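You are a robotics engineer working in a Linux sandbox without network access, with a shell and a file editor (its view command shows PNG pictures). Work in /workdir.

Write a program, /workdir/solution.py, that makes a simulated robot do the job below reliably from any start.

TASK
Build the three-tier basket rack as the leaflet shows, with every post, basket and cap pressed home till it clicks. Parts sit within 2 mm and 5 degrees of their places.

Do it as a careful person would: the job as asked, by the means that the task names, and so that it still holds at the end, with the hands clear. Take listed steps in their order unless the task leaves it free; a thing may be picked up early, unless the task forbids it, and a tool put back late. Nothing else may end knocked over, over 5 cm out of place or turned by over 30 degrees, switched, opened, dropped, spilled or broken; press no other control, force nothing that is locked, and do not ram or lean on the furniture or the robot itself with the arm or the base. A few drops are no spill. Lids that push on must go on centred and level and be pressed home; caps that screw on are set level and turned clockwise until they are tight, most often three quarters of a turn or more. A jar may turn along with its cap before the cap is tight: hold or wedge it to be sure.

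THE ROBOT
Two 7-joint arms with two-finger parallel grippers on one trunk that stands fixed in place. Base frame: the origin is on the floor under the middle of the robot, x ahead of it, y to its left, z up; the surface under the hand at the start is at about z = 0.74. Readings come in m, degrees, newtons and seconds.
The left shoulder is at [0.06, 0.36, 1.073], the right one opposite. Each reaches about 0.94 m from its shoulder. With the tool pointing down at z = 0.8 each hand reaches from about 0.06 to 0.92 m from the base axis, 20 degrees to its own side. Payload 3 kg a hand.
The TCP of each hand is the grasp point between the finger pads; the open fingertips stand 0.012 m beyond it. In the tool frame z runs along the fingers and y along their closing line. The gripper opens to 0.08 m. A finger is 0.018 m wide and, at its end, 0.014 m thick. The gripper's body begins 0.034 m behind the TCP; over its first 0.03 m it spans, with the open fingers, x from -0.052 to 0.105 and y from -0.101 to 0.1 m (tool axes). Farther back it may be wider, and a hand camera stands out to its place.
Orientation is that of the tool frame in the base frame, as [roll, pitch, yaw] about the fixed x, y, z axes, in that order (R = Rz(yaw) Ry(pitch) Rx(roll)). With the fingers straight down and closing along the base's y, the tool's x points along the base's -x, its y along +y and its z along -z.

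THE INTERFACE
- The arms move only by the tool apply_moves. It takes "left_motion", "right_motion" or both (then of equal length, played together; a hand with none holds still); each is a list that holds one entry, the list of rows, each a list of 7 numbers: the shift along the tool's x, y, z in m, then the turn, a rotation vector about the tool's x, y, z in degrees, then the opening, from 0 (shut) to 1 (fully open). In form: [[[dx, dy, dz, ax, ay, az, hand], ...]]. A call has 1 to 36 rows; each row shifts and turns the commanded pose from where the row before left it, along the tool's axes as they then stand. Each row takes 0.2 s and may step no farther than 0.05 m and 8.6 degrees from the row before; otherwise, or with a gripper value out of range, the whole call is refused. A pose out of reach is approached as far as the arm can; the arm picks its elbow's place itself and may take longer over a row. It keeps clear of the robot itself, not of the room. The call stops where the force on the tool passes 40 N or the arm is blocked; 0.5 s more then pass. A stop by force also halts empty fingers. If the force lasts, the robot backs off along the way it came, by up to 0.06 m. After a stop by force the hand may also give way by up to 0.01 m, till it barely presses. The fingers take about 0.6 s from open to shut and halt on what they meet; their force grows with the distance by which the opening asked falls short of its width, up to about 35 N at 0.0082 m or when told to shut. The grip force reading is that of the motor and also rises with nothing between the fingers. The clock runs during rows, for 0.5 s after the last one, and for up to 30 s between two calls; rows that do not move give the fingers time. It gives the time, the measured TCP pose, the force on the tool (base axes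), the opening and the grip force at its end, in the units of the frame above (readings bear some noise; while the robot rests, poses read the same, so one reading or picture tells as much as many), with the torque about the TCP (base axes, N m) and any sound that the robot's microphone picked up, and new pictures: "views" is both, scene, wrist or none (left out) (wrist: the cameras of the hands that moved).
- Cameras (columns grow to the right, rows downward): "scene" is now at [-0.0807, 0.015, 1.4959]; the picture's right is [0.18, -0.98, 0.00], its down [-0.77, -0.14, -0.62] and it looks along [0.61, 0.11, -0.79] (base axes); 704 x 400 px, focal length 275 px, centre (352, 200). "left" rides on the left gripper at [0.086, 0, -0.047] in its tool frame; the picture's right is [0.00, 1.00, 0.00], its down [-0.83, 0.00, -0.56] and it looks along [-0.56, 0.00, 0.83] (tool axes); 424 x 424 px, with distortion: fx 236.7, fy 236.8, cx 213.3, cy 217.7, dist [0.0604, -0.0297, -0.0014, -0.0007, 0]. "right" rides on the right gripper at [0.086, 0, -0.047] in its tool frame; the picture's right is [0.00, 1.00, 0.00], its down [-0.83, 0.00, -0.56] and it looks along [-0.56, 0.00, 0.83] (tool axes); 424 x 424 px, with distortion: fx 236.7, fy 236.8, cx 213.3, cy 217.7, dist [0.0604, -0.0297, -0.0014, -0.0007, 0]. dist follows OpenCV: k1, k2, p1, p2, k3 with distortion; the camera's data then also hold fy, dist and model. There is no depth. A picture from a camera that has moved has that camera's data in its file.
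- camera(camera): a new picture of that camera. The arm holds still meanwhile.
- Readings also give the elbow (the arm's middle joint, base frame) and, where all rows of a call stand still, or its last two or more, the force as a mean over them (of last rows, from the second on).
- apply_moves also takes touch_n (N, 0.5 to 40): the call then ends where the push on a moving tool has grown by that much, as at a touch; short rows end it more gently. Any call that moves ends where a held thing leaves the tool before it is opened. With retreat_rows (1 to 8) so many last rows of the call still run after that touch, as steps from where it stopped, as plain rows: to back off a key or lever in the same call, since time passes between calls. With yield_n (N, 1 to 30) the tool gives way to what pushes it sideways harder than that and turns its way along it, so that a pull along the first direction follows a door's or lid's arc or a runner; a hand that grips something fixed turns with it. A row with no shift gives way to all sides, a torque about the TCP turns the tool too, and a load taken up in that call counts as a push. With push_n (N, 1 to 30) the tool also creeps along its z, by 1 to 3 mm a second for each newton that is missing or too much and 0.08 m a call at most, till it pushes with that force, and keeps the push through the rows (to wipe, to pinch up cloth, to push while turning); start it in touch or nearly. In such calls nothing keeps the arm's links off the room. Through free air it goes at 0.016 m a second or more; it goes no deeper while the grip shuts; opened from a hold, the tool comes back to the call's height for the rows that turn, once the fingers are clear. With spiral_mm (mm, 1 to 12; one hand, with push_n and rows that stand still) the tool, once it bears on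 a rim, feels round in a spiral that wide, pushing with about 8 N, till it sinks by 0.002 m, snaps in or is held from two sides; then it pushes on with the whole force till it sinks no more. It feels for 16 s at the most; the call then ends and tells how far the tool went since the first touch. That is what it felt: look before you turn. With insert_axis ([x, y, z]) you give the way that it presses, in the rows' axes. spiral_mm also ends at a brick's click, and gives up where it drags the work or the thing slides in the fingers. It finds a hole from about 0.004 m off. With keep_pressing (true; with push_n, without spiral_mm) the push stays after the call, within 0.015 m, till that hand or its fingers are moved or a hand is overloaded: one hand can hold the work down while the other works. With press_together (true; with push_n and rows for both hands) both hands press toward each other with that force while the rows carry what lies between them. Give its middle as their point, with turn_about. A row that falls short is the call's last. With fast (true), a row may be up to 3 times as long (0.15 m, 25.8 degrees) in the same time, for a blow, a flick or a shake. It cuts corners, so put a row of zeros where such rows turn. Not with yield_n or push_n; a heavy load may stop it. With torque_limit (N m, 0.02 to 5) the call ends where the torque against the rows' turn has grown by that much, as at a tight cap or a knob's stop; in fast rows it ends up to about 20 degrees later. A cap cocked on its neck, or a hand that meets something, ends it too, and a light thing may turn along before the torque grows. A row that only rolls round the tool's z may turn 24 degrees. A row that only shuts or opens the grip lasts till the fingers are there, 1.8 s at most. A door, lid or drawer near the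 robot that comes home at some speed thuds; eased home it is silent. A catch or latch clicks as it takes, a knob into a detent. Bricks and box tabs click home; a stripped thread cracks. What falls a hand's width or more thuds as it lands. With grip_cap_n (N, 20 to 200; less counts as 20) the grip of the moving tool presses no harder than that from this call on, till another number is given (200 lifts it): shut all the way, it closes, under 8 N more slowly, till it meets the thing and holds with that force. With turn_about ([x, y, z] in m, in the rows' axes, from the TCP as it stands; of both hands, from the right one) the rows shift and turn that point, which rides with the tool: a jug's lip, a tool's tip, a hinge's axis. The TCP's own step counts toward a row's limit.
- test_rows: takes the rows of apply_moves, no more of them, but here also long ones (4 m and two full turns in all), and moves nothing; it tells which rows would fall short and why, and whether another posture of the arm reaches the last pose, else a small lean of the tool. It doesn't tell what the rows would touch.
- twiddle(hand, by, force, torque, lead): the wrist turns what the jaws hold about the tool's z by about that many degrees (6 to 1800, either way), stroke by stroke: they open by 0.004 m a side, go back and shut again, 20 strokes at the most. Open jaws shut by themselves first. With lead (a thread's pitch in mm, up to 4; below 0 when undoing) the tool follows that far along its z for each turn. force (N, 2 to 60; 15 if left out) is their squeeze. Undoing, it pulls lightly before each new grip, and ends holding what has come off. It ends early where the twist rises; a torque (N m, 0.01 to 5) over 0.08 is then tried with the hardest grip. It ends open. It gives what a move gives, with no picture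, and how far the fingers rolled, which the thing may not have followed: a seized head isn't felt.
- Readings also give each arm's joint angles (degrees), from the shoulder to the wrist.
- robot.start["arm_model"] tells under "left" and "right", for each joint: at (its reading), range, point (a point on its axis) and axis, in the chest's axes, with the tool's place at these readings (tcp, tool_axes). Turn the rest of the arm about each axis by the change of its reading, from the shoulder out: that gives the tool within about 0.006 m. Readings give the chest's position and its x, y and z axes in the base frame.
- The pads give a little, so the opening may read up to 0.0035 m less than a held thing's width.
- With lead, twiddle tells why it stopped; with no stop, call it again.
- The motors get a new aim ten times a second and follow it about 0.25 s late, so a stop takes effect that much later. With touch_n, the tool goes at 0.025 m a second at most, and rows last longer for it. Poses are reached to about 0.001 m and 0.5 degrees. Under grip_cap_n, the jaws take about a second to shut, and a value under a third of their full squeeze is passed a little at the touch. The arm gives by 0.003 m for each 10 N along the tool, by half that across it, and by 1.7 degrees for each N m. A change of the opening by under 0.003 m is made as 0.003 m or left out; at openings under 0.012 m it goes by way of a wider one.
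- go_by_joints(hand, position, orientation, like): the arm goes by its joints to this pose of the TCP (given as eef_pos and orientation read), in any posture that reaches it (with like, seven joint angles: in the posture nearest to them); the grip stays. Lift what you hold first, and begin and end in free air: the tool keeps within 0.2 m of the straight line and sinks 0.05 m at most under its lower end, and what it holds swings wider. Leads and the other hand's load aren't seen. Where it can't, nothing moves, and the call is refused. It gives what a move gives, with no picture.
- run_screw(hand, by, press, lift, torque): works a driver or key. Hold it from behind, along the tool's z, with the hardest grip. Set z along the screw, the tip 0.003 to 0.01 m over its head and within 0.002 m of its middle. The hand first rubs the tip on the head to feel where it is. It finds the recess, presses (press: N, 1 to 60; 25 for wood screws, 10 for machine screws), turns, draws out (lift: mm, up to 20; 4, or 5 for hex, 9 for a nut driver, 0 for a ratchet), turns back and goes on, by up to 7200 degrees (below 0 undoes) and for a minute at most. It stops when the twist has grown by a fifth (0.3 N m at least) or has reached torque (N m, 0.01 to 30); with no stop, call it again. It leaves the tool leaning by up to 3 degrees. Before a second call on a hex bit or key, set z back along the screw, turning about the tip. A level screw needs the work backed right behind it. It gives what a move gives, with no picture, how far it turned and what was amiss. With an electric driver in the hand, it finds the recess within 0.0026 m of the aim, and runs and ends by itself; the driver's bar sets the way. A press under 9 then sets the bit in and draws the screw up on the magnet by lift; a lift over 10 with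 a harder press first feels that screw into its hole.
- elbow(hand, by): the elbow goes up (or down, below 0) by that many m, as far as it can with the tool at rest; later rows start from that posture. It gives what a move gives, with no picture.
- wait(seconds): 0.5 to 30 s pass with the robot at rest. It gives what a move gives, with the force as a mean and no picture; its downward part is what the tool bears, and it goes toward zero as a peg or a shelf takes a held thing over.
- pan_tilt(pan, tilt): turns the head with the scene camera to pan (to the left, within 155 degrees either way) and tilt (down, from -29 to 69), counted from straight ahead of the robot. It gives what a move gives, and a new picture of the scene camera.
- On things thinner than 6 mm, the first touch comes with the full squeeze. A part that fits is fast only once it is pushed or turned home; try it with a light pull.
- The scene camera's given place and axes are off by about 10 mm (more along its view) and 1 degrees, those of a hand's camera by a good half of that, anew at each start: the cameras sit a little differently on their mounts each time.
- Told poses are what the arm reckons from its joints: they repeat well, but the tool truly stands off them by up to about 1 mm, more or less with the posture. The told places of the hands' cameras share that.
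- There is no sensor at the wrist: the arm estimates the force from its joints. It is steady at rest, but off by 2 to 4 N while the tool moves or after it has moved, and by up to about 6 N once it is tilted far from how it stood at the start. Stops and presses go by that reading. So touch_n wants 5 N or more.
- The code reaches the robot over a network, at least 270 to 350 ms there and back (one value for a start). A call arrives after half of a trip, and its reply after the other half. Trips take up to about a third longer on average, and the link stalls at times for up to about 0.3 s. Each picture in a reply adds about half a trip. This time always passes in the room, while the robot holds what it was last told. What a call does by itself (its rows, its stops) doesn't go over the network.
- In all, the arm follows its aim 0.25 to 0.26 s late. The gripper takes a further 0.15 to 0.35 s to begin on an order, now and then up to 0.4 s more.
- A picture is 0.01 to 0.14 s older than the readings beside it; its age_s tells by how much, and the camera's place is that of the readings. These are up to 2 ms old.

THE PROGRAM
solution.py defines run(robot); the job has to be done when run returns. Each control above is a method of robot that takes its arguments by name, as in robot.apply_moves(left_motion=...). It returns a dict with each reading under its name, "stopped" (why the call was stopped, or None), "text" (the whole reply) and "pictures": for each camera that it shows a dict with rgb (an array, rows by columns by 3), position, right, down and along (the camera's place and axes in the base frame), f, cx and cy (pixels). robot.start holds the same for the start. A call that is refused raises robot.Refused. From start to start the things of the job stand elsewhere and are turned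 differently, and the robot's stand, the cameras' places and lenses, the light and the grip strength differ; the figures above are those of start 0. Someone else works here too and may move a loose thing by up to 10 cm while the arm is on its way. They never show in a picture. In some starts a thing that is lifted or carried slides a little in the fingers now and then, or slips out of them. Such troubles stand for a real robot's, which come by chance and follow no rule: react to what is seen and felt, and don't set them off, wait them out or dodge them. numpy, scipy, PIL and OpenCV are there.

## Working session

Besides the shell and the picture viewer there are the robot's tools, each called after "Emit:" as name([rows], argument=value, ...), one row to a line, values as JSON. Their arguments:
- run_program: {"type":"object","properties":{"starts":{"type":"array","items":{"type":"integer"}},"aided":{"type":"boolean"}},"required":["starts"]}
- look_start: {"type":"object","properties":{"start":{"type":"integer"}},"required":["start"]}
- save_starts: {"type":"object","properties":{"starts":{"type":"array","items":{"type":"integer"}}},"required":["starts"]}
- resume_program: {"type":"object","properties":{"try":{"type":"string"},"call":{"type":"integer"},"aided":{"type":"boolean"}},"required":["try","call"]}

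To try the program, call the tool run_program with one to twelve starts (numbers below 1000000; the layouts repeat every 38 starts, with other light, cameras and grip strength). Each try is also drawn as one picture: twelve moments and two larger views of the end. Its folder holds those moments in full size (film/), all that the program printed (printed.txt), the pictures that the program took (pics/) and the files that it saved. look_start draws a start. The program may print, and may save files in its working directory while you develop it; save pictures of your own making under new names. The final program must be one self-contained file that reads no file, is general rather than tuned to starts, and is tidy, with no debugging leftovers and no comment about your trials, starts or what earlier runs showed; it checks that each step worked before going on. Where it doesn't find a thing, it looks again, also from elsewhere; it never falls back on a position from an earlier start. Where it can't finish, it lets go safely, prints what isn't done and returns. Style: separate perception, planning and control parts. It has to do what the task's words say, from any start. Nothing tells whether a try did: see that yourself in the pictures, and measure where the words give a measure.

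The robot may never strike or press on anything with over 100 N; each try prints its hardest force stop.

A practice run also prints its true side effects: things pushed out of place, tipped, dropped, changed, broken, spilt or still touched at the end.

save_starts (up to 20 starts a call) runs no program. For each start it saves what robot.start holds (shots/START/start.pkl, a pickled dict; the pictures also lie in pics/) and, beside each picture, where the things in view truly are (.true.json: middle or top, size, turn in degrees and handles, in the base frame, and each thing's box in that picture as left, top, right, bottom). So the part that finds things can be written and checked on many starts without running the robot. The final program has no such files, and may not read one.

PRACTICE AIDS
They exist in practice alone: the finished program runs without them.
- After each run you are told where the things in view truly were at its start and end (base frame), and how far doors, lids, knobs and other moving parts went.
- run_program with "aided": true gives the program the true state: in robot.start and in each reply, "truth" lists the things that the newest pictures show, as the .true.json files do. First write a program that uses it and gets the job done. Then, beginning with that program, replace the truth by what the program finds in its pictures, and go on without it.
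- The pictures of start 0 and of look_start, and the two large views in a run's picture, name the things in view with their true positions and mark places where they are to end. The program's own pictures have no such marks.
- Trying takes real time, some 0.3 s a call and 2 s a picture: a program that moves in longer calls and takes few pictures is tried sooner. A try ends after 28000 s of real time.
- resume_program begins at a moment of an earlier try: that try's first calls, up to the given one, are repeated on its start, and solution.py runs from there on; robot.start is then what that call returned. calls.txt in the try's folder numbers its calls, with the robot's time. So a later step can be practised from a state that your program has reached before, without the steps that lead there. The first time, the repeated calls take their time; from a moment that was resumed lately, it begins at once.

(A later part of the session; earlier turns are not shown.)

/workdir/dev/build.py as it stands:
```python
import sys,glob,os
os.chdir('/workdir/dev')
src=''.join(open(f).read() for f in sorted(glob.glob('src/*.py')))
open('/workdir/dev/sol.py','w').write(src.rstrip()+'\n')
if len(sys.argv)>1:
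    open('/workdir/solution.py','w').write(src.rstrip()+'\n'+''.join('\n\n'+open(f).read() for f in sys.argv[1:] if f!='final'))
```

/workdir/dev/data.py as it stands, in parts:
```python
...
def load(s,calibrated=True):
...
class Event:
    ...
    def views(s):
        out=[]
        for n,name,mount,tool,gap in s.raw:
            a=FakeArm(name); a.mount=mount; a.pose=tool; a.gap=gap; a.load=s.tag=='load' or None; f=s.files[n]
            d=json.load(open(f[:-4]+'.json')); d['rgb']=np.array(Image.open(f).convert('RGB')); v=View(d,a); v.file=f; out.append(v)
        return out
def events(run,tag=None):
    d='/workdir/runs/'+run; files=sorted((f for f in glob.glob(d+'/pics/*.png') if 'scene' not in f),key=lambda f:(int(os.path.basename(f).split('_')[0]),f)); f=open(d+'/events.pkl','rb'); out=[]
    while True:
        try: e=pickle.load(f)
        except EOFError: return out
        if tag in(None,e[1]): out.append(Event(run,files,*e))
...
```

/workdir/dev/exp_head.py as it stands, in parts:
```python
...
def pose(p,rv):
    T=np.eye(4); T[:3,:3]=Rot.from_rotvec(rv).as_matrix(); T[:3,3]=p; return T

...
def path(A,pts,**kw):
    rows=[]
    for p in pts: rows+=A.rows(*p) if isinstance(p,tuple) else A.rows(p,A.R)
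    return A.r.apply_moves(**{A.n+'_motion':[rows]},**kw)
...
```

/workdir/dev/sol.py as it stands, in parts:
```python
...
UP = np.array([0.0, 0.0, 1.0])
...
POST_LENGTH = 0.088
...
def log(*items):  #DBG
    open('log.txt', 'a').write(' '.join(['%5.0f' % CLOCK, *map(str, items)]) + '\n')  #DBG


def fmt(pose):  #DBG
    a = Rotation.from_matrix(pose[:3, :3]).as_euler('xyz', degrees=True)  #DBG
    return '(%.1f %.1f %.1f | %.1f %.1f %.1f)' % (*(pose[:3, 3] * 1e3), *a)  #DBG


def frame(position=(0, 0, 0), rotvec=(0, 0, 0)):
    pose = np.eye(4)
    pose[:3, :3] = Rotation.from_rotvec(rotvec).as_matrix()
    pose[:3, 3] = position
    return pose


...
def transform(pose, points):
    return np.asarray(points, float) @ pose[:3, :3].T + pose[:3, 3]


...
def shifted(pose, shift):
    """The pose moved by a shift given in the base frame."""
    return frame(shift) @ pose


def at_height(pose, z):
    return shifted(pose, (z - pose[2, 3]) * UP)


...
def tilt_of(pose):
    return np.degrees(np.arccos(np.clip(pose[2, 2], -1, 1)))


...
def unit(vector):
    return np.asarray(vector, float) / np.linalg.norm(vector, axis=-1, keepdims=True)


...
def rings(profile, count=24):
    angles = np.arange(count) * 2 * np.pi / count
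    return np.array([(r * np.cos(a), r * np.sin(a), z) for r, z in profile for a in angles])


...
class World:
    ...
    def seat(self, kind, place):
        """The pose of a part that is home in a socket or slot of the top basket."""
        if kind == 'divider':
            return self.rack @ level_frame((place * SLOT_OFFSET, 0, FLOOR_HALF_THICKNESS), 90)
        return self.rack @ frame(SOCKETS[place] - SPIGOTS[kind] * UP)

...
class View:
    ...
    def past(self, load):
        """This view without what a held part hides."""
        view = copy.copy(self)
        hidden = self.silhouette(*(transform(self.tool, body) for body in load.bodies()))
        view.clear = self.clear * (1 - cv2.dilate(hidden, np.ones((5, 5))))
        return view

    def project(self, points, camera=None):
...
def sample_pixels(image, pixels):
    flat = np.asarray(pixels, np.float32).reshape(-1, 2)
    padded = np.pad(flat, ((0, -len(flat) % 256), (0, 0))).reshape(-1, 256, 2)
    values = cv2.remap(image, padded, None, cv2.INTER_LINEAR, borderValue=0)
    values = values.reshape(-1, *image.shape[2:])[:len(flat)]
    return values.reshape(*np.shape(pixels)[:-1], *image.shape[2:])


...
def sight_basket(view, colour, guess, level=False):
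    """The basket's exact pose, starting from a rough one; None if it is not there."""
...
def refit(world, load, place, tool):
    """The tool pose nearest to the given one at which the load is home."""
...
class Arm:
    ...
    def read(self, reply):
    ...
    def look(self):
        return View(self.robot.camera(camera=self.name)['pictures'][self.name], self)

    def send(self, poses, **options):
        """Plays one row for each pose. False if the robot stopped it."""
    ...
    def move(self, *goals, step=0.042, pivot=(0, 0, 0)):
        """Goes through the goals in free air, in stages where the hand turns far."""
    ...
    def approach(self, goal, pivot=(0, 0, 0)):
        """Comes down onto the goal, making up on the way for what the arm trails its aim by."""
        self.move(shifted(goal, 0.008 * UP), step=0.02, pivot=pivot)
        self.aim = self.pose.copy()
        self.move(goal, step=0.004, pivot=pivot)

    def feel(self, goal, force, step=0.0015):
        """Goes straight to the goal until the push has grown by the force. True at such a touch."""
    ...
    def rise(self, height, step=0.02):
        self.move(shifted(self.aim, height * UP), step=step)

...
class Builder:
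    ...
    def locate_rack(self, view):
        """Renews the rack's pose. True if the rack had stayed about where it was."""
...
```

```bash
cd /workdir/dev; cat > /tmp/e.py <<'EOF'
def experiment(b, robot):
    L=b.arms['left']; w=b.world
    L.load.pose=frame((.0002,-.0008,.053))@frame(rotvec=(np.pi,0,0))
    slot=-1 if w.seat('divider',-1)[1,3]>w.rack[1,3] else 1
    def wiggle(home,h0,h1,amp,per=.004):
        n=int((h0-h1)/per*6)+1; c=L.aim.copy()
        poses=[at_height(c,home[2,3]+h0-(h0-h1)*i/n)@frame((0,amp*np.sin(i*np.pi/3),0)) for i in range(1,n+1)]
        ok=L.send(poses+[at_height(c,home[2,3]+h1)],touch_n=6)
        if not ok: L.aim=at_height(c,L.pose[2,3])
        return not ok
    def trial(dx,dy,yaw):
        home=refit(w,L.load,slot,L.aim)
        L.move(shifted(home,.055*UP)); v=L.look(); b.locate_rack(v.past(L.load)); w.rack=at_height(w.rack,.926); before=w.rack
        home=refit(w,L.load,slot,L.aim)
        L.approach(shifted(home,(dx/1e3,dy/1e3,.041))@frame(rotvec=(0,0,np.radians(yaw))))
        t=L.feel(at_height(L.aim,home[2,3]+.031),6,step=.002); p0=(L.pose[:3,3]-home[:3,3])*1e3
        t=t or wiggle(home,.031,.009,.0018)
        t=t or L.feel(at_height(L.aim,home[2,3]-.004),6,step=.002)
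        p=(L.pose[:3,3]-home[:3,3])*1e3
        s=sight_basket(L.look().past(L.load),'yellow',w.rack)
        print(dx,dy,yaw,p0.round(1),p.round(1),'rack moved',s and ((s.pose[:3,3]-before[:3,3])*1e3).round(1),s and round(tilt_of(s.pose),1))
        if 11<p[2]<30: return False
        L.move(at_height(L.aim,home[2,3]+.05),step=.01); return True
    for a in ((0,0,0),(2.5,0,0),(-2.5,0,0),(2.5,1.2,0),(-2.5,1.2,0),(2.5,-1.2,0),(-2.5,-1.2,0),(3.5,0,.8),(-3.5,0,.8),(3.5,0,-.8),(-3.5,0,-.8),(3.5,1,.8),(-3.5,1,.8),(3.5,-1,-.8),(-3.5,1,-.8)):
        if not trial(*a): break
EOF
python3 resume.py 024_start23 770 /tmp/e.py
```

```text
state at 769.3 -> call ['396', '769.3', 's', 'apply_moves']
```

Emit:
resume_program(try="024_start23", call=398)

```text
start 23: the program ran to its end; ended at 956 s after 86 calls; force stops 0; side effects: rack divider is still touched; picture: runs/029_start23/film.png
truly, at the start (base frame, m): footed blue basket middle [0.705, 0.075, 0.767], turned -13.0 degrees; white basket divider middle [0.655, 0.347, 0.774], turned -87.0 degrees; white basket divider middle [0.63, -0.262, 0.774], turned -91.0 degrees; pink basket middle [0.855, 0.332, 0.772], turned 92.0 degrees; yellow basket middle [0.89, -0.23, 0.772], turned 2.0 degrees; grey post middle [0.708, 0.439, 0.793], turned 93.0 degrees; grey post middle [0.711, 0.38, 0.793], turned 93.0 degrees; grey post middle [0.715, 0.32, 0.793], turned 93.0 degrees; grey post middle [0.718, 0.26, 0.793], turned 93.0 degrees; grey post middle [0.689, -0.173, 0.793], turned 89.0 degrees; grey post middle [0.688, -0.233, 0.793], turned 89.0 degrees; grey post middle [0.687, -0.293, 0.793], turned 89.0 degrees; grey post middle [0.686, -0.353, 0.793], turned 89.0 degrees; grey dome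 cap middle [0.589, 0.478, 0.752], turned 130.0 degrees; grey dome cap middle [0.587, 0.364, 0.752], turned 161.0 degrees; grey dome cap middle [0.666, -0.06, 0.752], turned 41.0 degrees
truly, at the end (base frame, m): footed blue basket middle [0.649, 0.043, 0.767], turned -91.0 degrees; white basket divider middle [0.653, 0.076, 0.969], turned -1.0 degrees; white basket divider middle [0.63, -0.262, 0.774], turned -91.0 degrees; pink basket middle [0.649, 0.043, 0.859], turned 89.0 degrees; yellow basket middle [0.649, 0.043, 0.947], turned -91.0 degrees; grey post middle [0.713, 0.146, 0.914], turned 102.0 degrees; grey post middle [0.589, 0.148, 0.914], turned 72.0 degrees; grey post middle [0.589, 0.148, 0.826], turned 102.0 degrees; grey post middle [0.709, -0.062, 0.826], turned 153.0 degrees; grey post middle [0.585, -0.06, 0.826], turned 108.0 degrees; grey post middle [0.585, -0.06, 0.914], turned 108.0 degrees; grey post middle [0.709, -0.062, 0.914], turned 153.0 degrees; grey dome cap middle [0.713, 0.145, 0.972], turned 108.0 degrees; grey dome cap middle [0.589, 0.148, 0.972], turned 140.0 degrees; grey dome cap middle [0.709, -0.062, 0.972], turned 105.0 degrees; grey dome cap middle [0.585, -0.06, 0.972], turned -155.0 degrees
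0 0 0 [-0.6 -0.1 30.9] [-0.4 -0.3 -0.1] rack moved [ 0.5 -0.9  1. ] 0.2
2.5 0 0 [ 2.   0.4 31. ] [1.6 0.8 0. ] rack moved [ 1.1 -0.1  0.8] 0.2
-2.5 0 0 [-2.7 -0.2 30.4] [-2.2 -0.5 -0.2] rack moved [-0.7 -1.1  1. ] 0.1
2.5 1.2 0 [ 1.9  1.1 30.7] [2.6 1.2 0. ] rack moved [1.9 0.5 1.1] 0.2
-2.5 1.2 0 [-3.3  0.9 31.4] [-2.5  1.5 -0.1] rack moved [-1.1  0.7  0.9] 0.1
2.5 -1.2 0 [ 3.2 -1.8 34.9] [ 3.2 -1.8 34.9] rack moved [ 0.1 -0.2  0.9] 0.2
-2.5 -1.2 0 [-2.6 -1.1 31. ] [-2.5 -1.3 -0.1] rack moved [-0.4 -1.7  0.9] 0.1
3.5 0 0.8 [ 3.9 -0.1 31.5] [ 3.6 -0.5  0. ] rack moved [ 2.2 -0.7  0.9] 0.2
-3.5 0 0.8 [-3.6 -0.4 31. ] [-3.2 -0.2 -0.1] rack moved [-1.8 -1.3  1. ] 0.2
3.5 0 -0.8 [ 3.3  0.4 30.7] [ 4.   0.9 16.4] rack moved [1.  1.6 1.1] 0.3
```

```bash
cd /workdir/dev; python3 - <<'EOF'
s=open('/tmp/e.py').read()
s=s.replace("@frame((0,amp*np.sin(i*np.pi/3),0))","@frame(rotvec=(0,0,np.radians(amp)*np.sin(i*np.pi/3)))").replace(".009,.0018)",".009,2.0)")
s=s.replace("        if 11<p[2]<30: return False\n","        if 11<p[2]<30 and not unjam(): return False\n")
s=s[:s.index("    for a in ((0,0,0)")]+'''    def unjam():
        home=refit(w,L.load,slot,L.aim)
        for amp in (2,3.5,5):
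            c=shifted(L.aim,-.0015*UP); L.send([c@frame(rotvec=(0,0,np.radians(amp)*np.sin(i*np.pi/4))) for i in range(1,17)])
            L.feel(at_height(L.aim,home[2,3]-.004),6,step=.002); h=(L.pose[2,3]-home[2,3])*1e3; print('  unjam',amp,round(h,1))
            if h<11: L.move(at_height(L.aim,home[2,3]+.05),step=.01); return True
    unjam()
    for a in ((3.5,0,-.8),(-3.5,0,.8),(3.5,1,-.8),(-3.5,1,.8),(3.5,1,.8),(-3.5,1,-.8),(3.5,0,1.3),(-3.5,0,1.3),(3.5,0,-1.3),(-3.5,0,-1.3),(4.5,1,0),(-4.5,1,0),(4.5,-.5,0),(-4.5,-.5,0)):
        if not trial(*a): break
'''
open('/tmp/e.py','w').write(s)
EOF
python3 resume.py 024_start23 770 /tmp/e.py; tail -2 /workdir/runs/029_start23/calls.txt
```

```text
state at 769.3 -> call ['396', '769.3', 's', 'apply_moves']
483 955.2 s apply_moves
484 955.5 s camera
```

Emit:
resume_program(try="029_start23", call=483)

```text
start 23: the program ran to its end; ended at 1188 s after 107 calls; force stops 0; side effects: rack divider is still touched; picture: runs/030_start23/film.png
truly, at the start (base frame, m): footed blue basket middle [0.705, 0.075, 0.767], turned -13.0 degrees; white basket divider middle [0.655, 0.347, 0.774], turned -87.0 degrees; white basket divider middle [0.63, -0.262, 0.774], turned -91.0 degrees; pink basket middle [0.855, 0.332, 0.772], turned 92.0 degrees; yellow basket middle [0.89, -0.23, 0.772], turned 2.0 degrees; grey post middle [0.708, 0.439, 0.793], turned 93.0 degrees; grey post middle [0.711, 0.38, 0.793], turned 93.0 degrees; grey post middle [0.715, 0.32, 0.793], turned 93.0 degrees; grey post middle [0.718, 0.26, 0.793], turned 93.0 degrees; grey post middle [0.689, -0.173, 0.793], turned 89.0 degrees; grey post middle [0.688, -0.233, 0.793], turned 89.0 degrees; grey post middle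 [0.687, -0.293, 0.793], turned 89.0 degrees; grey post middle [0.686, -0.353, 0.793], turned 89.0 degrees; grey dome cap middle [0.589, 0.478, 0.752], turned 130.0 degrees; grey dome cap middle [0.587, 0.364, 0.752], turned 161.0 degrees; grey dome cap middle [0.666, -0.06, 0.752], turned 41.0 degrees
truly, at the end (base frame, m): footed blue basket middle [0.654, 0.051, 0.767], turned -91.0 degrees; white basket divider middle [0.658, 0.084, 0.968], turned -1.0 degrees; white basket divider middle [0.63, -0.262, 0.774], turned -91.0 degrees; pink basket middle [0.654, 0.051, 0.859], turned 89.0 degrees; yellow basket middle [0.654, 0.051, 0.947], turned -91.0 degrees; grey post middle [0.718, 0.153, 0.914], turned 102.0 degrees; grey post middle [0.594, 0.156, 0.914], turned 72.0 degrees; grey post middle [0.594, 0.156, 0.826], turned 102.0 degrees; grey post middle [0.714, -0.054, 0.826], turned 153.0 degrees; grey post middle [0.59, -0.052, 0.826], turned 108.0 degrees; grey post middle [0.59, -0.052, 0.914], turned 107.0 degrees; grey post middle [0.714, -0.054, 0.914], turned 152.0 degrees; grey dome cap middle [0.718, 0.153, 0.972], turned 108.0 degrees; grey dome cap middle [0.594, 0.156, 0.972], turned 140.0 degrees; grey dome cap middle [0.713, -0.054, 0.972], turned 104.0 degrees; grey dome cap middle [0.589, -0.052, 0.972], turned -155.0 degrees
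  unjam 2 16.0
  unjam 3.5 16.0
  unjam 5 15.7
3.5 0 -0.8 [ 3.7  0.2 30.5] [ 4.2  0.1 -0.1] rack moved [ 4.2 -0.4  1. ] 0.2
-3.5 0 0.8 [-3.4 -0.  30.7] [-3.8 -0.4  0. ] rack moved [-2.  -0.8  1. ] 0.2
3.5 1 -0.8 [ 3.5  0.6 31.6] [3.2 1.2 0. ] rack moved [2.9 0.8 0.9] 0.1
-3.5 1 0.8 [-3.7  0.9 31.8] [-3.3  0.8  0. ] rack moved [-1.6  0.6  1.1] 0.1
3.5 1 0.8 [ 3.5  0.7 30.5] [2.9 0.7 0.2] rack moved [2.3 0.6 1. ] 0.2
-3.5 1 -0.8 [-3.5  1.  31.5] [-3.7  1.4  0.2] rack moved [-0.9  1.1  1.1] 0.1
3.5 0 1.3 [ 3.6  0.6 30.8] [ 4.  -0.2  0.1] rack moved [2.8 0.  1. ] 0.1
-3.5 0 1.3 [-3.2 -0.1 31.2] [-3.2 -0.2  0.3] rack moved [-1.5 -0.7  1. ] 0.1
3.5 0 -1.3 [ 3.3  0.6 31.5] [ 2.9  0.4 -0.1] rack moved [3.1 0.4 1.1] 0.1
-3.5 0 -1.3 [-3.3 -0.4 34.4] [-3.3 -0.4 34.4] rack moved [-0.  -0.1  1. ] 0.1
4.5 1 0 [ 4.4  1.1 30.5] [ 4.2  0.8 16.4] rack moved [0.6 1.  0.9] 0.3
  unjam 2 16.0
  unjam 3.5 15.9
  unjam 5 15.7
```

```bash
cd /workdir/dev; cat > /tmp/e.py <<'EOF'
def experiment(b, robot):
    L=b.arms['left']; w=b.world
    L.load.pose=frame((.0002,-.0008,.053))@frame(rotvec=(np.pi,0,0))
    def see(tag):
        s=sight_basket(L.look().past(L.load),'yellow',w.rack); print(tag,round(L.pose[2,3]*1e3,1),s and fmt(s.pose),L.force)
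    see('start')
    L.rise(.006,step=.002); see('up')
    for i in range(3):
        L.read(robot.wait(seconds=5)); see('wait')
    for i in range(3):
        c=L.aim; L.send([c@frame(rotvec=(0,np.radians(3)*np.sin(i*np.pi/3),0)) for i in range(1,25)]); see('pitch')
    L.rise(.006,step=.002); see('up')
EOF
python3 resume.py 024_start23 770 /tmp/e.py; tail -1 /workdir/runs/030_start23/calls.txt
```

```text
state at 769.3 -> call ['396', '769.3', 's', 'apply_moves']
590 1188.0 s apply_moves
```

Emit:
resume_program(try="030_start23", call=590)

```text
start 23: the program ran to its end; ended at 1232 s after 17 calls; force stops 0; side effects: rack divider is still touched; picture: runs/031_start23/film.png
truly, at the start (base frame, m): footed blue basket middle [0.705, 0.075, 0.767], turned -13.0 degrees; white basket divider middle [0.655, 0.347, 0.774], turned -87.0 degrees; white basket divider middle [0.63, -0.262, 0.774], turned -91.0 degrees; pink basket middle [0.855, 0.332, 0.772], turned 92.0 degrees; yellow basket middle [0.89, -0.23, 0.772], turned 2.0 degrees; grey post middle [0.708, 0.439, 0.793], turned 93.0 degrees; grey post middle [0.711, 0.38, 0.793], turned 93.0 degrees; grey post middle [0.715, 0.32, 0.793], turned 93.0 degrees; grey post middle [0.718, 0.26, 0.793], turned 93.0 degrees; grey post middle [0.689, -0.173, 0.793], turned 89.0 degrees; grey post middle [0.688, -0.233, 0.793], turned 89.0 degrees; grey post middle [0.687, -0.293, 0.793], turned 89.0 degrees; grey post middle [0.686, -0.353, 0.793], turned 89.0 degrees; grey dome cap middle [0.589, 0.478, 0.752], turned 130.0 degrees; grey dome cap middle [0.587, 0.364, 0.752], turned 161.0 degrees; grey dome cap middle [0.666, -0.06, 0.752], turned 41.0 degrees
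truly, at the end (base frame, m): footed blue basket middle [0.654, 0.053, 0.767], turned -95.0 degrees; white basket divider middle [0.658, 0.084, 0.98], turned -2.0 degrees; white basket divider middle [0.63, -0.262, 0.774], turned -91.0 degrees; pink basket middle [0.654, 0.053, 0.859], turned 85.0 degrees; yellow basket middle [0.654, 0.053, 0.947], turned -95.0 degrees; grey post middle [0.724, 0.151, 0.914], turned 99.0 degrees; grey post middle [0.601, 0.161, 0.914], turned 68.0 degrees; grey post middle [0.601, 0.161, 0.826], turned 99.0 degrees; grey post middle [0.708, -0.056, 0.826], turned 150.0 degrees; grey post middle [0.584, -0.046, 0.826], turned 104.0 degrees; grey post middle [0.584, -0.046, 0.914], turned 104.0 degrees; grey post middle [0.708, -0.056, 0.914], turned 149.0 degrees; grey dome cap middle [0.724, 0.151, 0.972], turned 105.0 degrees; grey dome cap middle [0.601, 0.161, 0.972], turned 137.0 degrees; grey dome cap middle [0.708, -0.056, 0.972], turned 101.0 degrees; grey dome cap middle [0.584, -0.046, 0.972], turned -158.0 degrees
start 996.2 (654.5 49.9 927.4 | -0.3 0.1 -91.2) [-1.5, 0.7, 1.2]
up 1001.8 (654.4 50.8 931.0 | -0.3 2.0 -91.5) [-1.8, 0.3, -1.7]
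wait 1002.2 (653.9 50.4 927.2 | -0.2 0.0 -92.3) [-1.7, -0.3, 0.0]
wait 1002.2 (653.9 50.5 927.2 | -0.3 0.1 -92.2) [-1.7, -0.3, -0.2]
wait 1002.2 (653.9 50.4 927.2 | -0.2 0.1 -92.3) [-1.6, -0.4, 0.0]
pitch 1002.7 (654.5 51.8 927.0 | -0.0 0.2 -93.8) [-1.1, 0.1, -1.0]
pitch 1002.3 (654.6 51.3 927.0 | -0.1 0.2 -94.5) [-1.3, 0.3, -0.1]
pitch 1002.4 (655.2 51.5 926.9 | -0.1 0.2 -94.5) [-1.2, 0.2, 0.1]
up 1007.9 (654.9 51.8 927.0 | -0.1 0.2 -94.4) [-1.3, -0.2, -0.4]
```

```bash
cd /workdir/dev; ./lg 024_start4 170 195; ./lg 024_start23 478 505; ./lg 024_start6 205 250; sed -n '/^9[0-9] /p' /workdir/runs/024_start4/calls.txt | tr '\n' ';'
```

```text
176 locate blue (454.1 0 750.3 | 0 0 178.9) -> (457.8 -2.5 751.0 | 0.4 0 179.4)
180 locate blue (457.8 -2.5 751.0 | 0.4 0 179.4) -> (457.8 -2.2 751.1 | 0.5 -0.2 179.5)
183 grip blue 0138 [-0.8, 0.3, 1.8]
184 fit blue right
191 STOP stopped in row 10 (right hand): the held thing left the tool; the commanded pose is now the measured one (287.0 -50.
191 TROUBLE
480 pick yellow (896.0 -228.4 750.0 | 0 0 0.6)
480 grasp right fit 2.47 [-179. 20. -0.] 01
491 locate yellow (896.0 -228.4 750.0 | 0 0 0.6) -> (888.8 -228.8 751.7 | 0.2 5.1 2.1)
496 locate yellow (888.8 -228.8 751.7 | 0.2 5.1 2.1) -> (888.9 -228.9 752.0 | 0.1 5.1 2.1)
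498 grip yellow 0138 [0.0, 3.1, 1.7]
500 STOP stopped in row 4 (right hand): the held thing left the tool; the commanded pose is now the measured one (883.0 -296.
500 TROUBLE
207 grip post 0162 [1.1, 0.6, 1.3]
209 fit post left
212 held 0.78 (-0.8 0 75.8 | 180.0 0.1 180.0) -> (0.9 -0.4 75.9 | 179.8 -0.5 -180.0)
212 rack 62 (624.6 -49.7 750.4 | 0 0 89.4)
217 poke (0 0.7 16.1 | 0.4 -0.2 0) [1.9, -0.1, -0.3]
226 poke (0.9 1.1 5.6 | 0.4 -0.2 0) [1.6, 0.3, 1.6]
228 press 20 (1.7 0.3 4.3 | 0.1 -0.3 0) 0162
232 pick post (538.0 -446.0 749.3 | 0 0 0)
232 grasp right fit 0.56 [0. 0. 0.] 0.215
238 locate post (538.0 -446.0 749.3 | 0 0 0) -> (539.5 -445.6 749.3 | 0 0 0)
244 grip post 0162 [1.5, 0, 0.2]
246 fit post right
90 166.4 s apply_moves;91 167.8 s apply_moves;92 171.7 s apply_moves;93 174.5 s apply_moves;94 176.1 s elbow;95 176.4 s camera;96 177.9 s apply_moves;97 180.5 s apply_moves;98 180.8 s camera;99 182.9 s apply_moves;
```

```bash
cd /workdir/dev; cat > /tmp/c.py <<'EOF'
from pokes import *
ims=[];res=[]
for d in sorted(glob.glob('/workdir/runs/02[34]*')):
    run=os.path.basename(d); last=-99
    for e in events(run,'load'):
        if e.part.kind!='post' or e.clock-last<32: continue
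        last=e.clock; v=e.views[0]; held=e.part.pose
        lg=np.log(v.light+10)
        ring=rings([(.0072,POST_LENGTH)],32); centre=np.array([0,0,POST_LENGTH])
        moves=np.array([(0,y,z) for y in np.arange(-4,4.1,.5) for z in np.arange(-6,20.1,.5)])/1e3
        P=lambda pts: v.project(transform(v.tool,transform(held,pts)[None]+moves[:,None]))
        pix=P(ring); n=unit(pix-P(centre[None]))
        sc=np.clip(sample_pixels(lg,pix+1.2*n)-sample_pixels(lg,pix-2*n),-.3,.3).mean(1)
        b=sc.argmax(); far=np.abs(moves[:,2]-moves[b,2])>.002
        res.append('%s@%d y%.1f z%.1f %.2f/%.2f'%(run[2:3]+run[9:],e.clock,moves[b,1]*1e3,moves[b,2]*1e3,sc[b],sc[far].max()))
print(' | '.join(res))
EOF
./py -W ignore /tmp/c.py
```

```text
30@156 y0.0 z-1.5 0.30/0.08 | 30@189 y-0.5 z-1.0 0.28/0.06 | 30@249 y-0.5 z-1.0 0.30/0.10 | 30@324 y-0.5 z-2.0 0.25/0.09 | 30@362 y0.0 z-1.0 0.29/0.04 | 30@429 y0.0 z-1.5 0.30/0.11 | 31@149 y3.5 z-0.5 0.29/0.06 | 31@186 y1.5 z-2.5 0.30/0.11 | 31@256 y3.5 z-0.5 0.27/0.06 | 31@296 y2.0 z-2.0 0.30/0.11 | 31@393 y3.5 z-1.0 0.28/0.09 | 31@447 y-0.5 z-0.5 0.28/0.09 | 31@500 y3.0 z-1.0 0.23/0.11 | 31@545 y3.0 z-1.5 0.25/0.08 | 31@589 y1.5 z-2.5 0.30/0.10 | 323@185 y-0.5 z-1.0 0.30/0.06 | 323@218 y-0.5 z-1.5 0.30/0.07 | 323@289 y0.0 z-2.0 0.30/0.08 | 34@152 y0.0 z-1.0 0.30/0.06 | 34@190 y0.5 z-6.0 0.15/0.03 | 34@233 y-1.0 z-5.0 0.07/0.05 | 41@143 y3.0 z-1.5 0.28/0.06 | 41@179 y1.5 z-2.0 0.30/0.09 | 41@235 y0.0 z-0.5 0.28/0.05 | 41@286 y-0.5 z0.0 0.28/0.03 | 41@353 y1.5 z-2.0 0.30/0.10 | 41@449 y3.0 z-0.5 0.23/0.09 | 41@483 y2.0 z-2.5 0.30/0.09 | 41@553 y1.5 z-1.5 0.30/0.08 | 411@144 y0.5 z-0.5 0.30/0.06 | 411@211 y-1.0 z-2.0 0.30/0.08 | 411@328 y0.0 z-1.5 0.30/0.07 | 411@382 y0.5 z-0.5 0.27/0.06 | 411@424 y-0.5 z-1.5 0.30/0.06 | 411@477 y0.0 z-0.5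 0.30/0.08 | 423@180 y-0.5 z5.0 0.29/0.12 | 423@212 y-0.5 z-2.0 0.30/0.09 | 423@272 y-0.5 z-2.0 0.30/0.08 | 423@352 y-0.5 z-1.0 0.28/0.06 | 423@411 y-0.5 z-1.0 0.30/0.08 | 423@463 y0.5 z-0.5 0.30/0.09 | 44@267 y0.0 z-1.0 0.30/0.08 | 44@326 y-0.5 z-1.5 0.30/0.10 | 44@441 y0.5 z-0.5 0.30/0.08 | 44@495 y0.0 z-1.5 0.30/0.08 | 46@142 y-0.5 z0.0 0.26/0.06 | 46@211 y-0.5 z4.0 0.29/0.04 | 46@251 y-0.5 z-0.5 0.30/0.07 | 46@376 y-0.5 z-0.5 0.29/0.04 | 46@435 y0.0 z-0.5 0.30/0.05 | 46@470 y-0.5 z-1.0 0.30/0.05 | 47@263 y1.0 z9.0 0.26/0.05 | 47@316 y-0.5 z16.5 0.23/0.06 | 47@349 y0.0 z11.5 0.18/0.14
```

```bash
cd /workdir/dev; wc -l src/*.py; cat build.py; cat src/00_head.py src/04_shapes.py src/05_world.py
```

```text
   152 src/00_head.py
    31 src/04_shapes.py
   121 src/05_world.py
   139 src/10_view.py
   187 src/11_basket.py
   212 src/12_parts.py
   197 src/13_survey.py
    67 src/20_reach.py
    86 src/21_room.py
   372 src/22_plans.py
   151 src/30_arm.py
   439 src/40_job.py
  2154 total
import sys,glob,os
os.chdir('/workdir/dev')
src=''.join(open(f).read() for f in sorted(glob.glob('src/*.py')))
open('/workdir/dev/sol.py','w').write(src.rstrip()+'\n')
if len(sys.argv)>1:
    open('/workdir/solution.py','w').write(src.rstrip()+'\n'+''.join('\n\n'+open(f).read() for f in sys.argv[1:] if f!='final'))
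"""Builds the three-tier basket rack in the order of its leaflet.

Blue basket, four posts, pink basket, four posts, yellow basket, four caps, two dividers.
The file has four parts: geometry, perception, planning and control. Lengths are in metres,
angles in degrees unless they are rotation vectors, and poses are 4 x 4 matrices.
"""
import contextlib
import copy
import itertools
from dataclasses import dataclass, field, replace

import cv2
import numpy as np
from scipy import ndimage
from scipy.optimize import least_squares, minimize
from scipy.spatial import cKDTree
from scipy.spatial.transform import Rotation

# ======================================================================================
# Geometry: the parts, the hand, and poses
# ======================================================================================

UP = np.array([0.0, 0.0, 1.0])
TABLE_GUESS = 0.74
BOARD_HEIGHT = 0.009

# A basket's frame lies in the middle of its perforated floor, with x along its length.
BASKET_HALF = np.array([0.116, 0.074])
HOLE_PITCH = np.array([0.013464, 0.0132])
HOLE_INDEX = np.array([(i, j) for i in np.arange(13) - 6 for j in np.arange(8) - 3.5
                       if not (i == 0 and abs(j) < 1)])
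HOLES = np.column_stack([HOLE_INDEX * HOLE_PITCH, np.zeros(len(HOLE_INDEX))])
SOCKET_HEIGHT = 0.044
SOCKETS = np.array([(x * 0.1044, y * 0.0623, SOCKET_HEIGHT) for x in (1, -1) for y in (1, -1)])
RIM_HEIGHT, RIM_MIDDLE = 0.037, 0.0682
SLOT_OFFSET = 0.0337
FLOOR_HALF_THICKNESS = 0.0015
FOOT_HEIGHT = 0.010
TIER_PITCH = 0.088

# Posts and caps have their frame at the tip of the spigot, with z along their axis.
# A profile is a list of (radius, height) rings.
POST_PROFILE = np.array([(0.007, 0), (0.007, 0.012), (0.0083, 0.012), (0.0083, 0.088)])
CAP_PROFILE = np.array([(0.0069, 0), (0.0069, 0.010), (0.0107, 0.010), (0.0101, 0.021),
                        (0.007, 0.023), (0.002, 0.024)])
POST_LENGTH = 0.088
SPIGOTS = {'post': 0.012, 'cap': 0.010}

# A divider's frame lies in the middle of its lower edge, with x along that edge.
DIVIDER_HEIGHT, DIVIDER_SHOULDER = 0.050, 0.037

# A board's frame lies under the middle of its divider, with x pointing to the row of posts.
BOARD_LOW, BOARD_HIGH = np.array([-0.035, -0.13]), np.array([0.23, 0.13])
BOARD_POSTS = np.array([(0.058, y, 0) for y in (-0.09, -0.03, 0.03, 0.09)])
BOARD_RINGS = np.array([(0.003, y, 0) for y in (-0.105, 0.105)])

SHOULDERS = {'left': np.array([0.06, 0.36, 1.073]), 'right': np.array([0.06, -0.36, 1.073])}
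SIDES = {'left': 1, 'right': -1}
FULL_GAP = 0.08
FINGERTIP = 0.012
CAMERA_PLACE = np.array([0.086, 0.0, -0.047])
FINGERS_DOWN = np.diag([-1.0, 1.0, -1.0])


CLOCK = 0  #DBG
import pickle; PICTURES = itertools.count()  #DBG
def plain(x): return [plain(i) for i in x] if isinstance(x, list) else (type(x).__name__, {k: plain(v) for k, v in vars(x).items()}) if hasattr(x, '__dataclass_fields__') else x  #DBG
def dump(tag, views, **data): pickle.dump((CLOCK, tag, [(v.number, v.arm.name, v.arm.mount, v.tool, v.gap) for v in views if v], data), open('events.pkl', 'ab'))  #DBG


def log(*items):  #DBG
    open('log.txt', 'a').write(' '.join(['%5.0f' % CLOCK, *map(str, items)]) + '\n')  #DBG


def fmt(pose):  #DBG
    a = Rotation.from_matrix(pose[:3, :3]).as_euler('xyz', degrees=True)  #DBG
    return '(%.1f %.1f %.1f | %.1f %.1f %.1f)' % (*(pose[:3, 3] * 1e3), *a)  #DBG


def frame(position=(0, 0, 0), rotvec=(0, 0, 0)):
    pose = np.eye(4)
    pose[:3, :3] = Rotation.from_rotvec(rotvec).as_matrix()
    pose[:3, 3] = position
    return pose


def level_frame(position, yaw):
    return frame(position, np.radians(yaw) * UP)


def axis_frame(position, axis):
    """The frame at position whose z is the given axis."""
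    hinge = np.cross(UP, axis)
    sine = np.linalg.norm(hinge)
    return frame(position, np.arctan2(sine, axis[2]) * (hinge / sine if sine > 1e-9 else np.eye(3)[0]))


def transform(pose, points):
    return np.asarray(points, float) @ pose[:3, :3].T + pose[:3, 3]


def inverse(pose):
    return np.linalg.inv(pose)


def shifted(pose, shift):
    """The pose moved by a shift given in the base frame."""
    return frame(shift) @ pose


def at_height(pose, z):
    return shifted(pose, (z - pose[2, 3]) * UP)


def yaw_of(pose):
    return np.degrees(np.arctan2(pose[1, 0], pose[0, 0]))


def tilt_of(pose):
    return np.degrees(np.arccos(np.clip(pose[2, 2], -1, 1)))


def wrap(angle, period=360):
    return (angle + period / 2) % period - period / 2


def unit(vector):
    return np.asarray(vector, float) / np.linalg.norm(vector, axis=-1, keepdims=True)


def difference(pose, other):
    """Distance and angle between two poses."""
    turn = Rotation.from_matrix(pose[:3, :3].T @ other[:3, :3])
    return np.linalg.norm(pose[:3, 3] - other[:3, 3]), np.degrees(turn.magnitude())


def tool_pose(position, yaw=0.0, lean=0.0, roll=0.0):
    """Fingers down, turned by yaw; a positive lean raises the side of the hand camera."""
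    pose = level_frame(position, yaw)
    pose[:3, :3] = pose[:3, :3] @ FINGERS_DOWN
    return pose @ frame(rotvec=np.radians([roll, lean, 0]))


def tool_angles(pose):
    """The yaw, lean and roll that tool_pose takes to give this orientation."""
    _, _, z, w = Rotation.from_matrix(pose[:3, :3] @ FINGERS_DOWN).as_quat()
    yaw = wrap(np.degrees(2 * np.arctan2(z, w)))
    swing = Rotation.from_matrix(tool_pose((0, 0, 0), yaw)[:3, :3].T @ pose[:3, :3])
    roll, lean, _ = swing.as_rotvec(degrees=True)
    return np.array([yaw, lean, roll])


# ======================================================================================
# Geometry: shapes, and what is known about the table
# ======================================================================================

def box(low, high):
    return np.array(list(itertools.product(*zip(low, high))), float)


def rings(profile, count=24):
    angles = np.arange(count) * 2 * np.pi / count
    return np.array([(r * np.cos(a), r * np.sin(a), z) for r, z in profile for a in angles])


def plate(*edges):
    """A thin upright plate through the given (half width, height) edges."""
    return np.array([(x * half, y, z) for half, z in edges for x in (1, -1) for y in (0.001, -0.001)])


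BASKET_HULL = np.vstack([box((-0.116, -0.068, 0.026), (0.116, 0.068, SOCKET_HEIGHT)),
                         box((-0.110, -0.074, 0.026), (0.110, 0.074, SOCKET_HEIGHT)),
                         box((-0.096, -0.056, -0.001), (0.096, 0.056, 0.0))])

# The convex pieces of each part.
BODIES = {'post': [rings(POST_PROFILE[:2]), rings(POST_PROFILE[2:])],
          'cap': [rings(CAP_PROFILE[:2]), rings(CAP_PROFILE[2:])],
          'cap in ring': [rings([(0.0105, 0), (0.0105, 0.006)]), rings(CAP_PROFILE[2:])],
          'divider': [plate((0.0525, 0), (0.058, DIVIDER_SHOULDER)),
                      plate((0.022, DIVIDER_SHOULDER), (0.016, DIVIDER_HEIGHT))]}
MIDDLES = {kind: np.vstack(bodies)[:, 2].max() / 2 * UP for kind, bodies in BODIES.items()}


def block(low, high, step=0.008):
    """Points that fill a box."""
    axes = [np.linspace(a, b, int(np.ceil((b - a) / step)) + 1) for a, b in zip(low, high)]
    return np.stack(np.meshgrid(*axes), -1).reshape(-1, 3)


def basket_points():
    points = block((*-BASKET_HALF, 0), (*BASKET_HALF, SOCKET_HEIGHT))
    x, y, z = np.abs(points).T
    points[:, 2] = np.where(x < 0.06, np.minimum(z, RIM_HEIGHT), z)
    return points[(x > 0.1) | (y > 0.06) | (z == 0)]


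COLOURS = ('blue', 'pink', 'yellow')
LEAFLET = ['blue'] + 4 * ['post'] + ['pink'] + 4 * ['post'] + ['yellow'] + 4 * ['cap'] + 2 * ['divider']
POINTS = {'post': rings([(0.0083, z) for z in np.linspace(0, POST_LENGTH, 12)], 6),
          'cap': rings(CAP_PROFILE, 8),
          'divider': block((-0.058, 0, 0), (0.058, 0, DIVIDER_HEIGHT)),
          **dict.fromkeys(COLOURS, basket_points())}
HOLDER_POINTS = np.vstack([rings([(0.011, 0.004), (0.011, 0.011)], 8) + post for post in BOARD_POSTS]
                          + [rings([(0.0105, 0.006)], 8) + ring for ring in BOARD_RINGS]
                          + [block((-0.005, -0.056, 0.004), (0.005, 0.056, 0.011))])


def name_of(kind):
    return kind + ' basket' if kind in COLOURS else kind


@dataclass(eq=False)
class Part:
    """A post, cap or divider, or a basket, whose kind is its colour."""
    kind: str
    pose: np.ndarray
    inspected: bool = False                             # whether it was seen from close by

    @property
    def middle(self):
        return transform(self.pose, MIDDLES.get(self.kind, 0.02 * UP))

    def points(self):
        return transform(self.pose, POINTS[self.kind])

    def bodies(self):
        return [transform(self.pose, body) for body in BODIES.get(self.kind, [BASKET_HULL])]


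@dataclass
class World:
    """What is known about the table."""
    table: float = TABLE_GUESS
    front_edge: float = 0.0
    bare: np.ndarray = None                             # map of where bare wood was seen
    scenery: np.ndarray = None                          # points of things that are not ours
    boards: list = field(default_factory=list)
    loose: list = field(default_factory=list)
    doubted: list = field(default_factory=list)         # finds that a closer look did not bear out
    site: np.ndarray = None                             # where the rack is to be built
    rack: np.ndarray = None                             # pose of the rack's top basket
    tiers: int = 0
    unpressed: bool = False                             # that basket has not clicked yet
    filled: list = field(default_factory=list)          # that basket's sockets with a post or cap
    slotted: list = field(default_factory=list)         # its slots with a divider

    @property
    def middle(self):
        """The point midway between the places of the two dividers."""
        return np.mean([board[:3, 3] for board in self.boards], 0)

    def left_to_do(self):
        """The kinds of the parts that are not home yet, in the leaflet's order."""
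        done = max(0, 5 * self.tiers - 4) + len(self.filled) + len(self.slotted) - self.unpressed
        return LEAFLET[done:]

    def next_kind(self):
        return next(iter(self.left_to_do()), None)

    def next_tier(self):
        return shifted(self.rack, TIER_PITCH * UP) if self.tiers else self.site

    def add_tier(self, pose):
        height = self.table + FOOT_HEIGHT + self.tiers * TIER_PITCH
        self.rack = level_frame((*pose[:2, 3], height), yaw_of(pose))
        self.tiers, self.filled = self.tiers + 1, []

    def parts(self, kind):
        return [part for part in self.loose if part.kind == kind]

    def board_depth(self, points):
        """How far inside a board's outline the points are; negative outside."""
        local = [transform(inverse(board), points)[..., :2] for board in self.boards]
        return np.max([np.minimum(xy - BOARD_LOW, BOARD_HIGH - xy).min(-1) for xy in local], 0)

    def ground(self, points, margin=0.0):
        return self.table + BOARD_HEIGHT * (self.board_depth(points) > -margin)

    def seat(self, kind, place):
        """The pose of a part that is home in a socket or slot of the top basket."""
        if kind == 'divider':
            return self.rack @ level_frame((place * SLOT_OFFSET, 0, FLOOR_HALF_THICKNESS), 90)
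        return self.rack @ frame(SOCKETS[place] - SPIGOTS[kind] * UP)

    def open_places(self, kind):
        if kind == 'divider':
            return [slot for slot in (1, -1) if slot not in self.slotted]
        return [socket for socket in range(4) if socket not in self.filled]

    def rack_parts(self):
        parts = []
        for tier in range(self.tiers):
            below = (tier + 1 - self.tiers) * TIER_PITCH * UP
            parts.append(Part(COLOURS[tier], shifted(self.rack, below)))
            kind = 'cap' if tier == 2 else 'post'
            sockets = self.filled if tier + 1 == self.tiers else range(4)
            parts += [Part(kind, shifted(self.seat(kind, socket), below)) for socket in sockets]
        return parts + [Part('divider', self.seat('divider', slot)) for slot in self.slotted]

    def obstacles(self, without=()):
        return np.vstack([part.points() for part in self.loose + self.rack_parts() if part not in without]
                         + [transform(board, HOLDER_POINTS) for board in self.boards] + [self.scenery])
```

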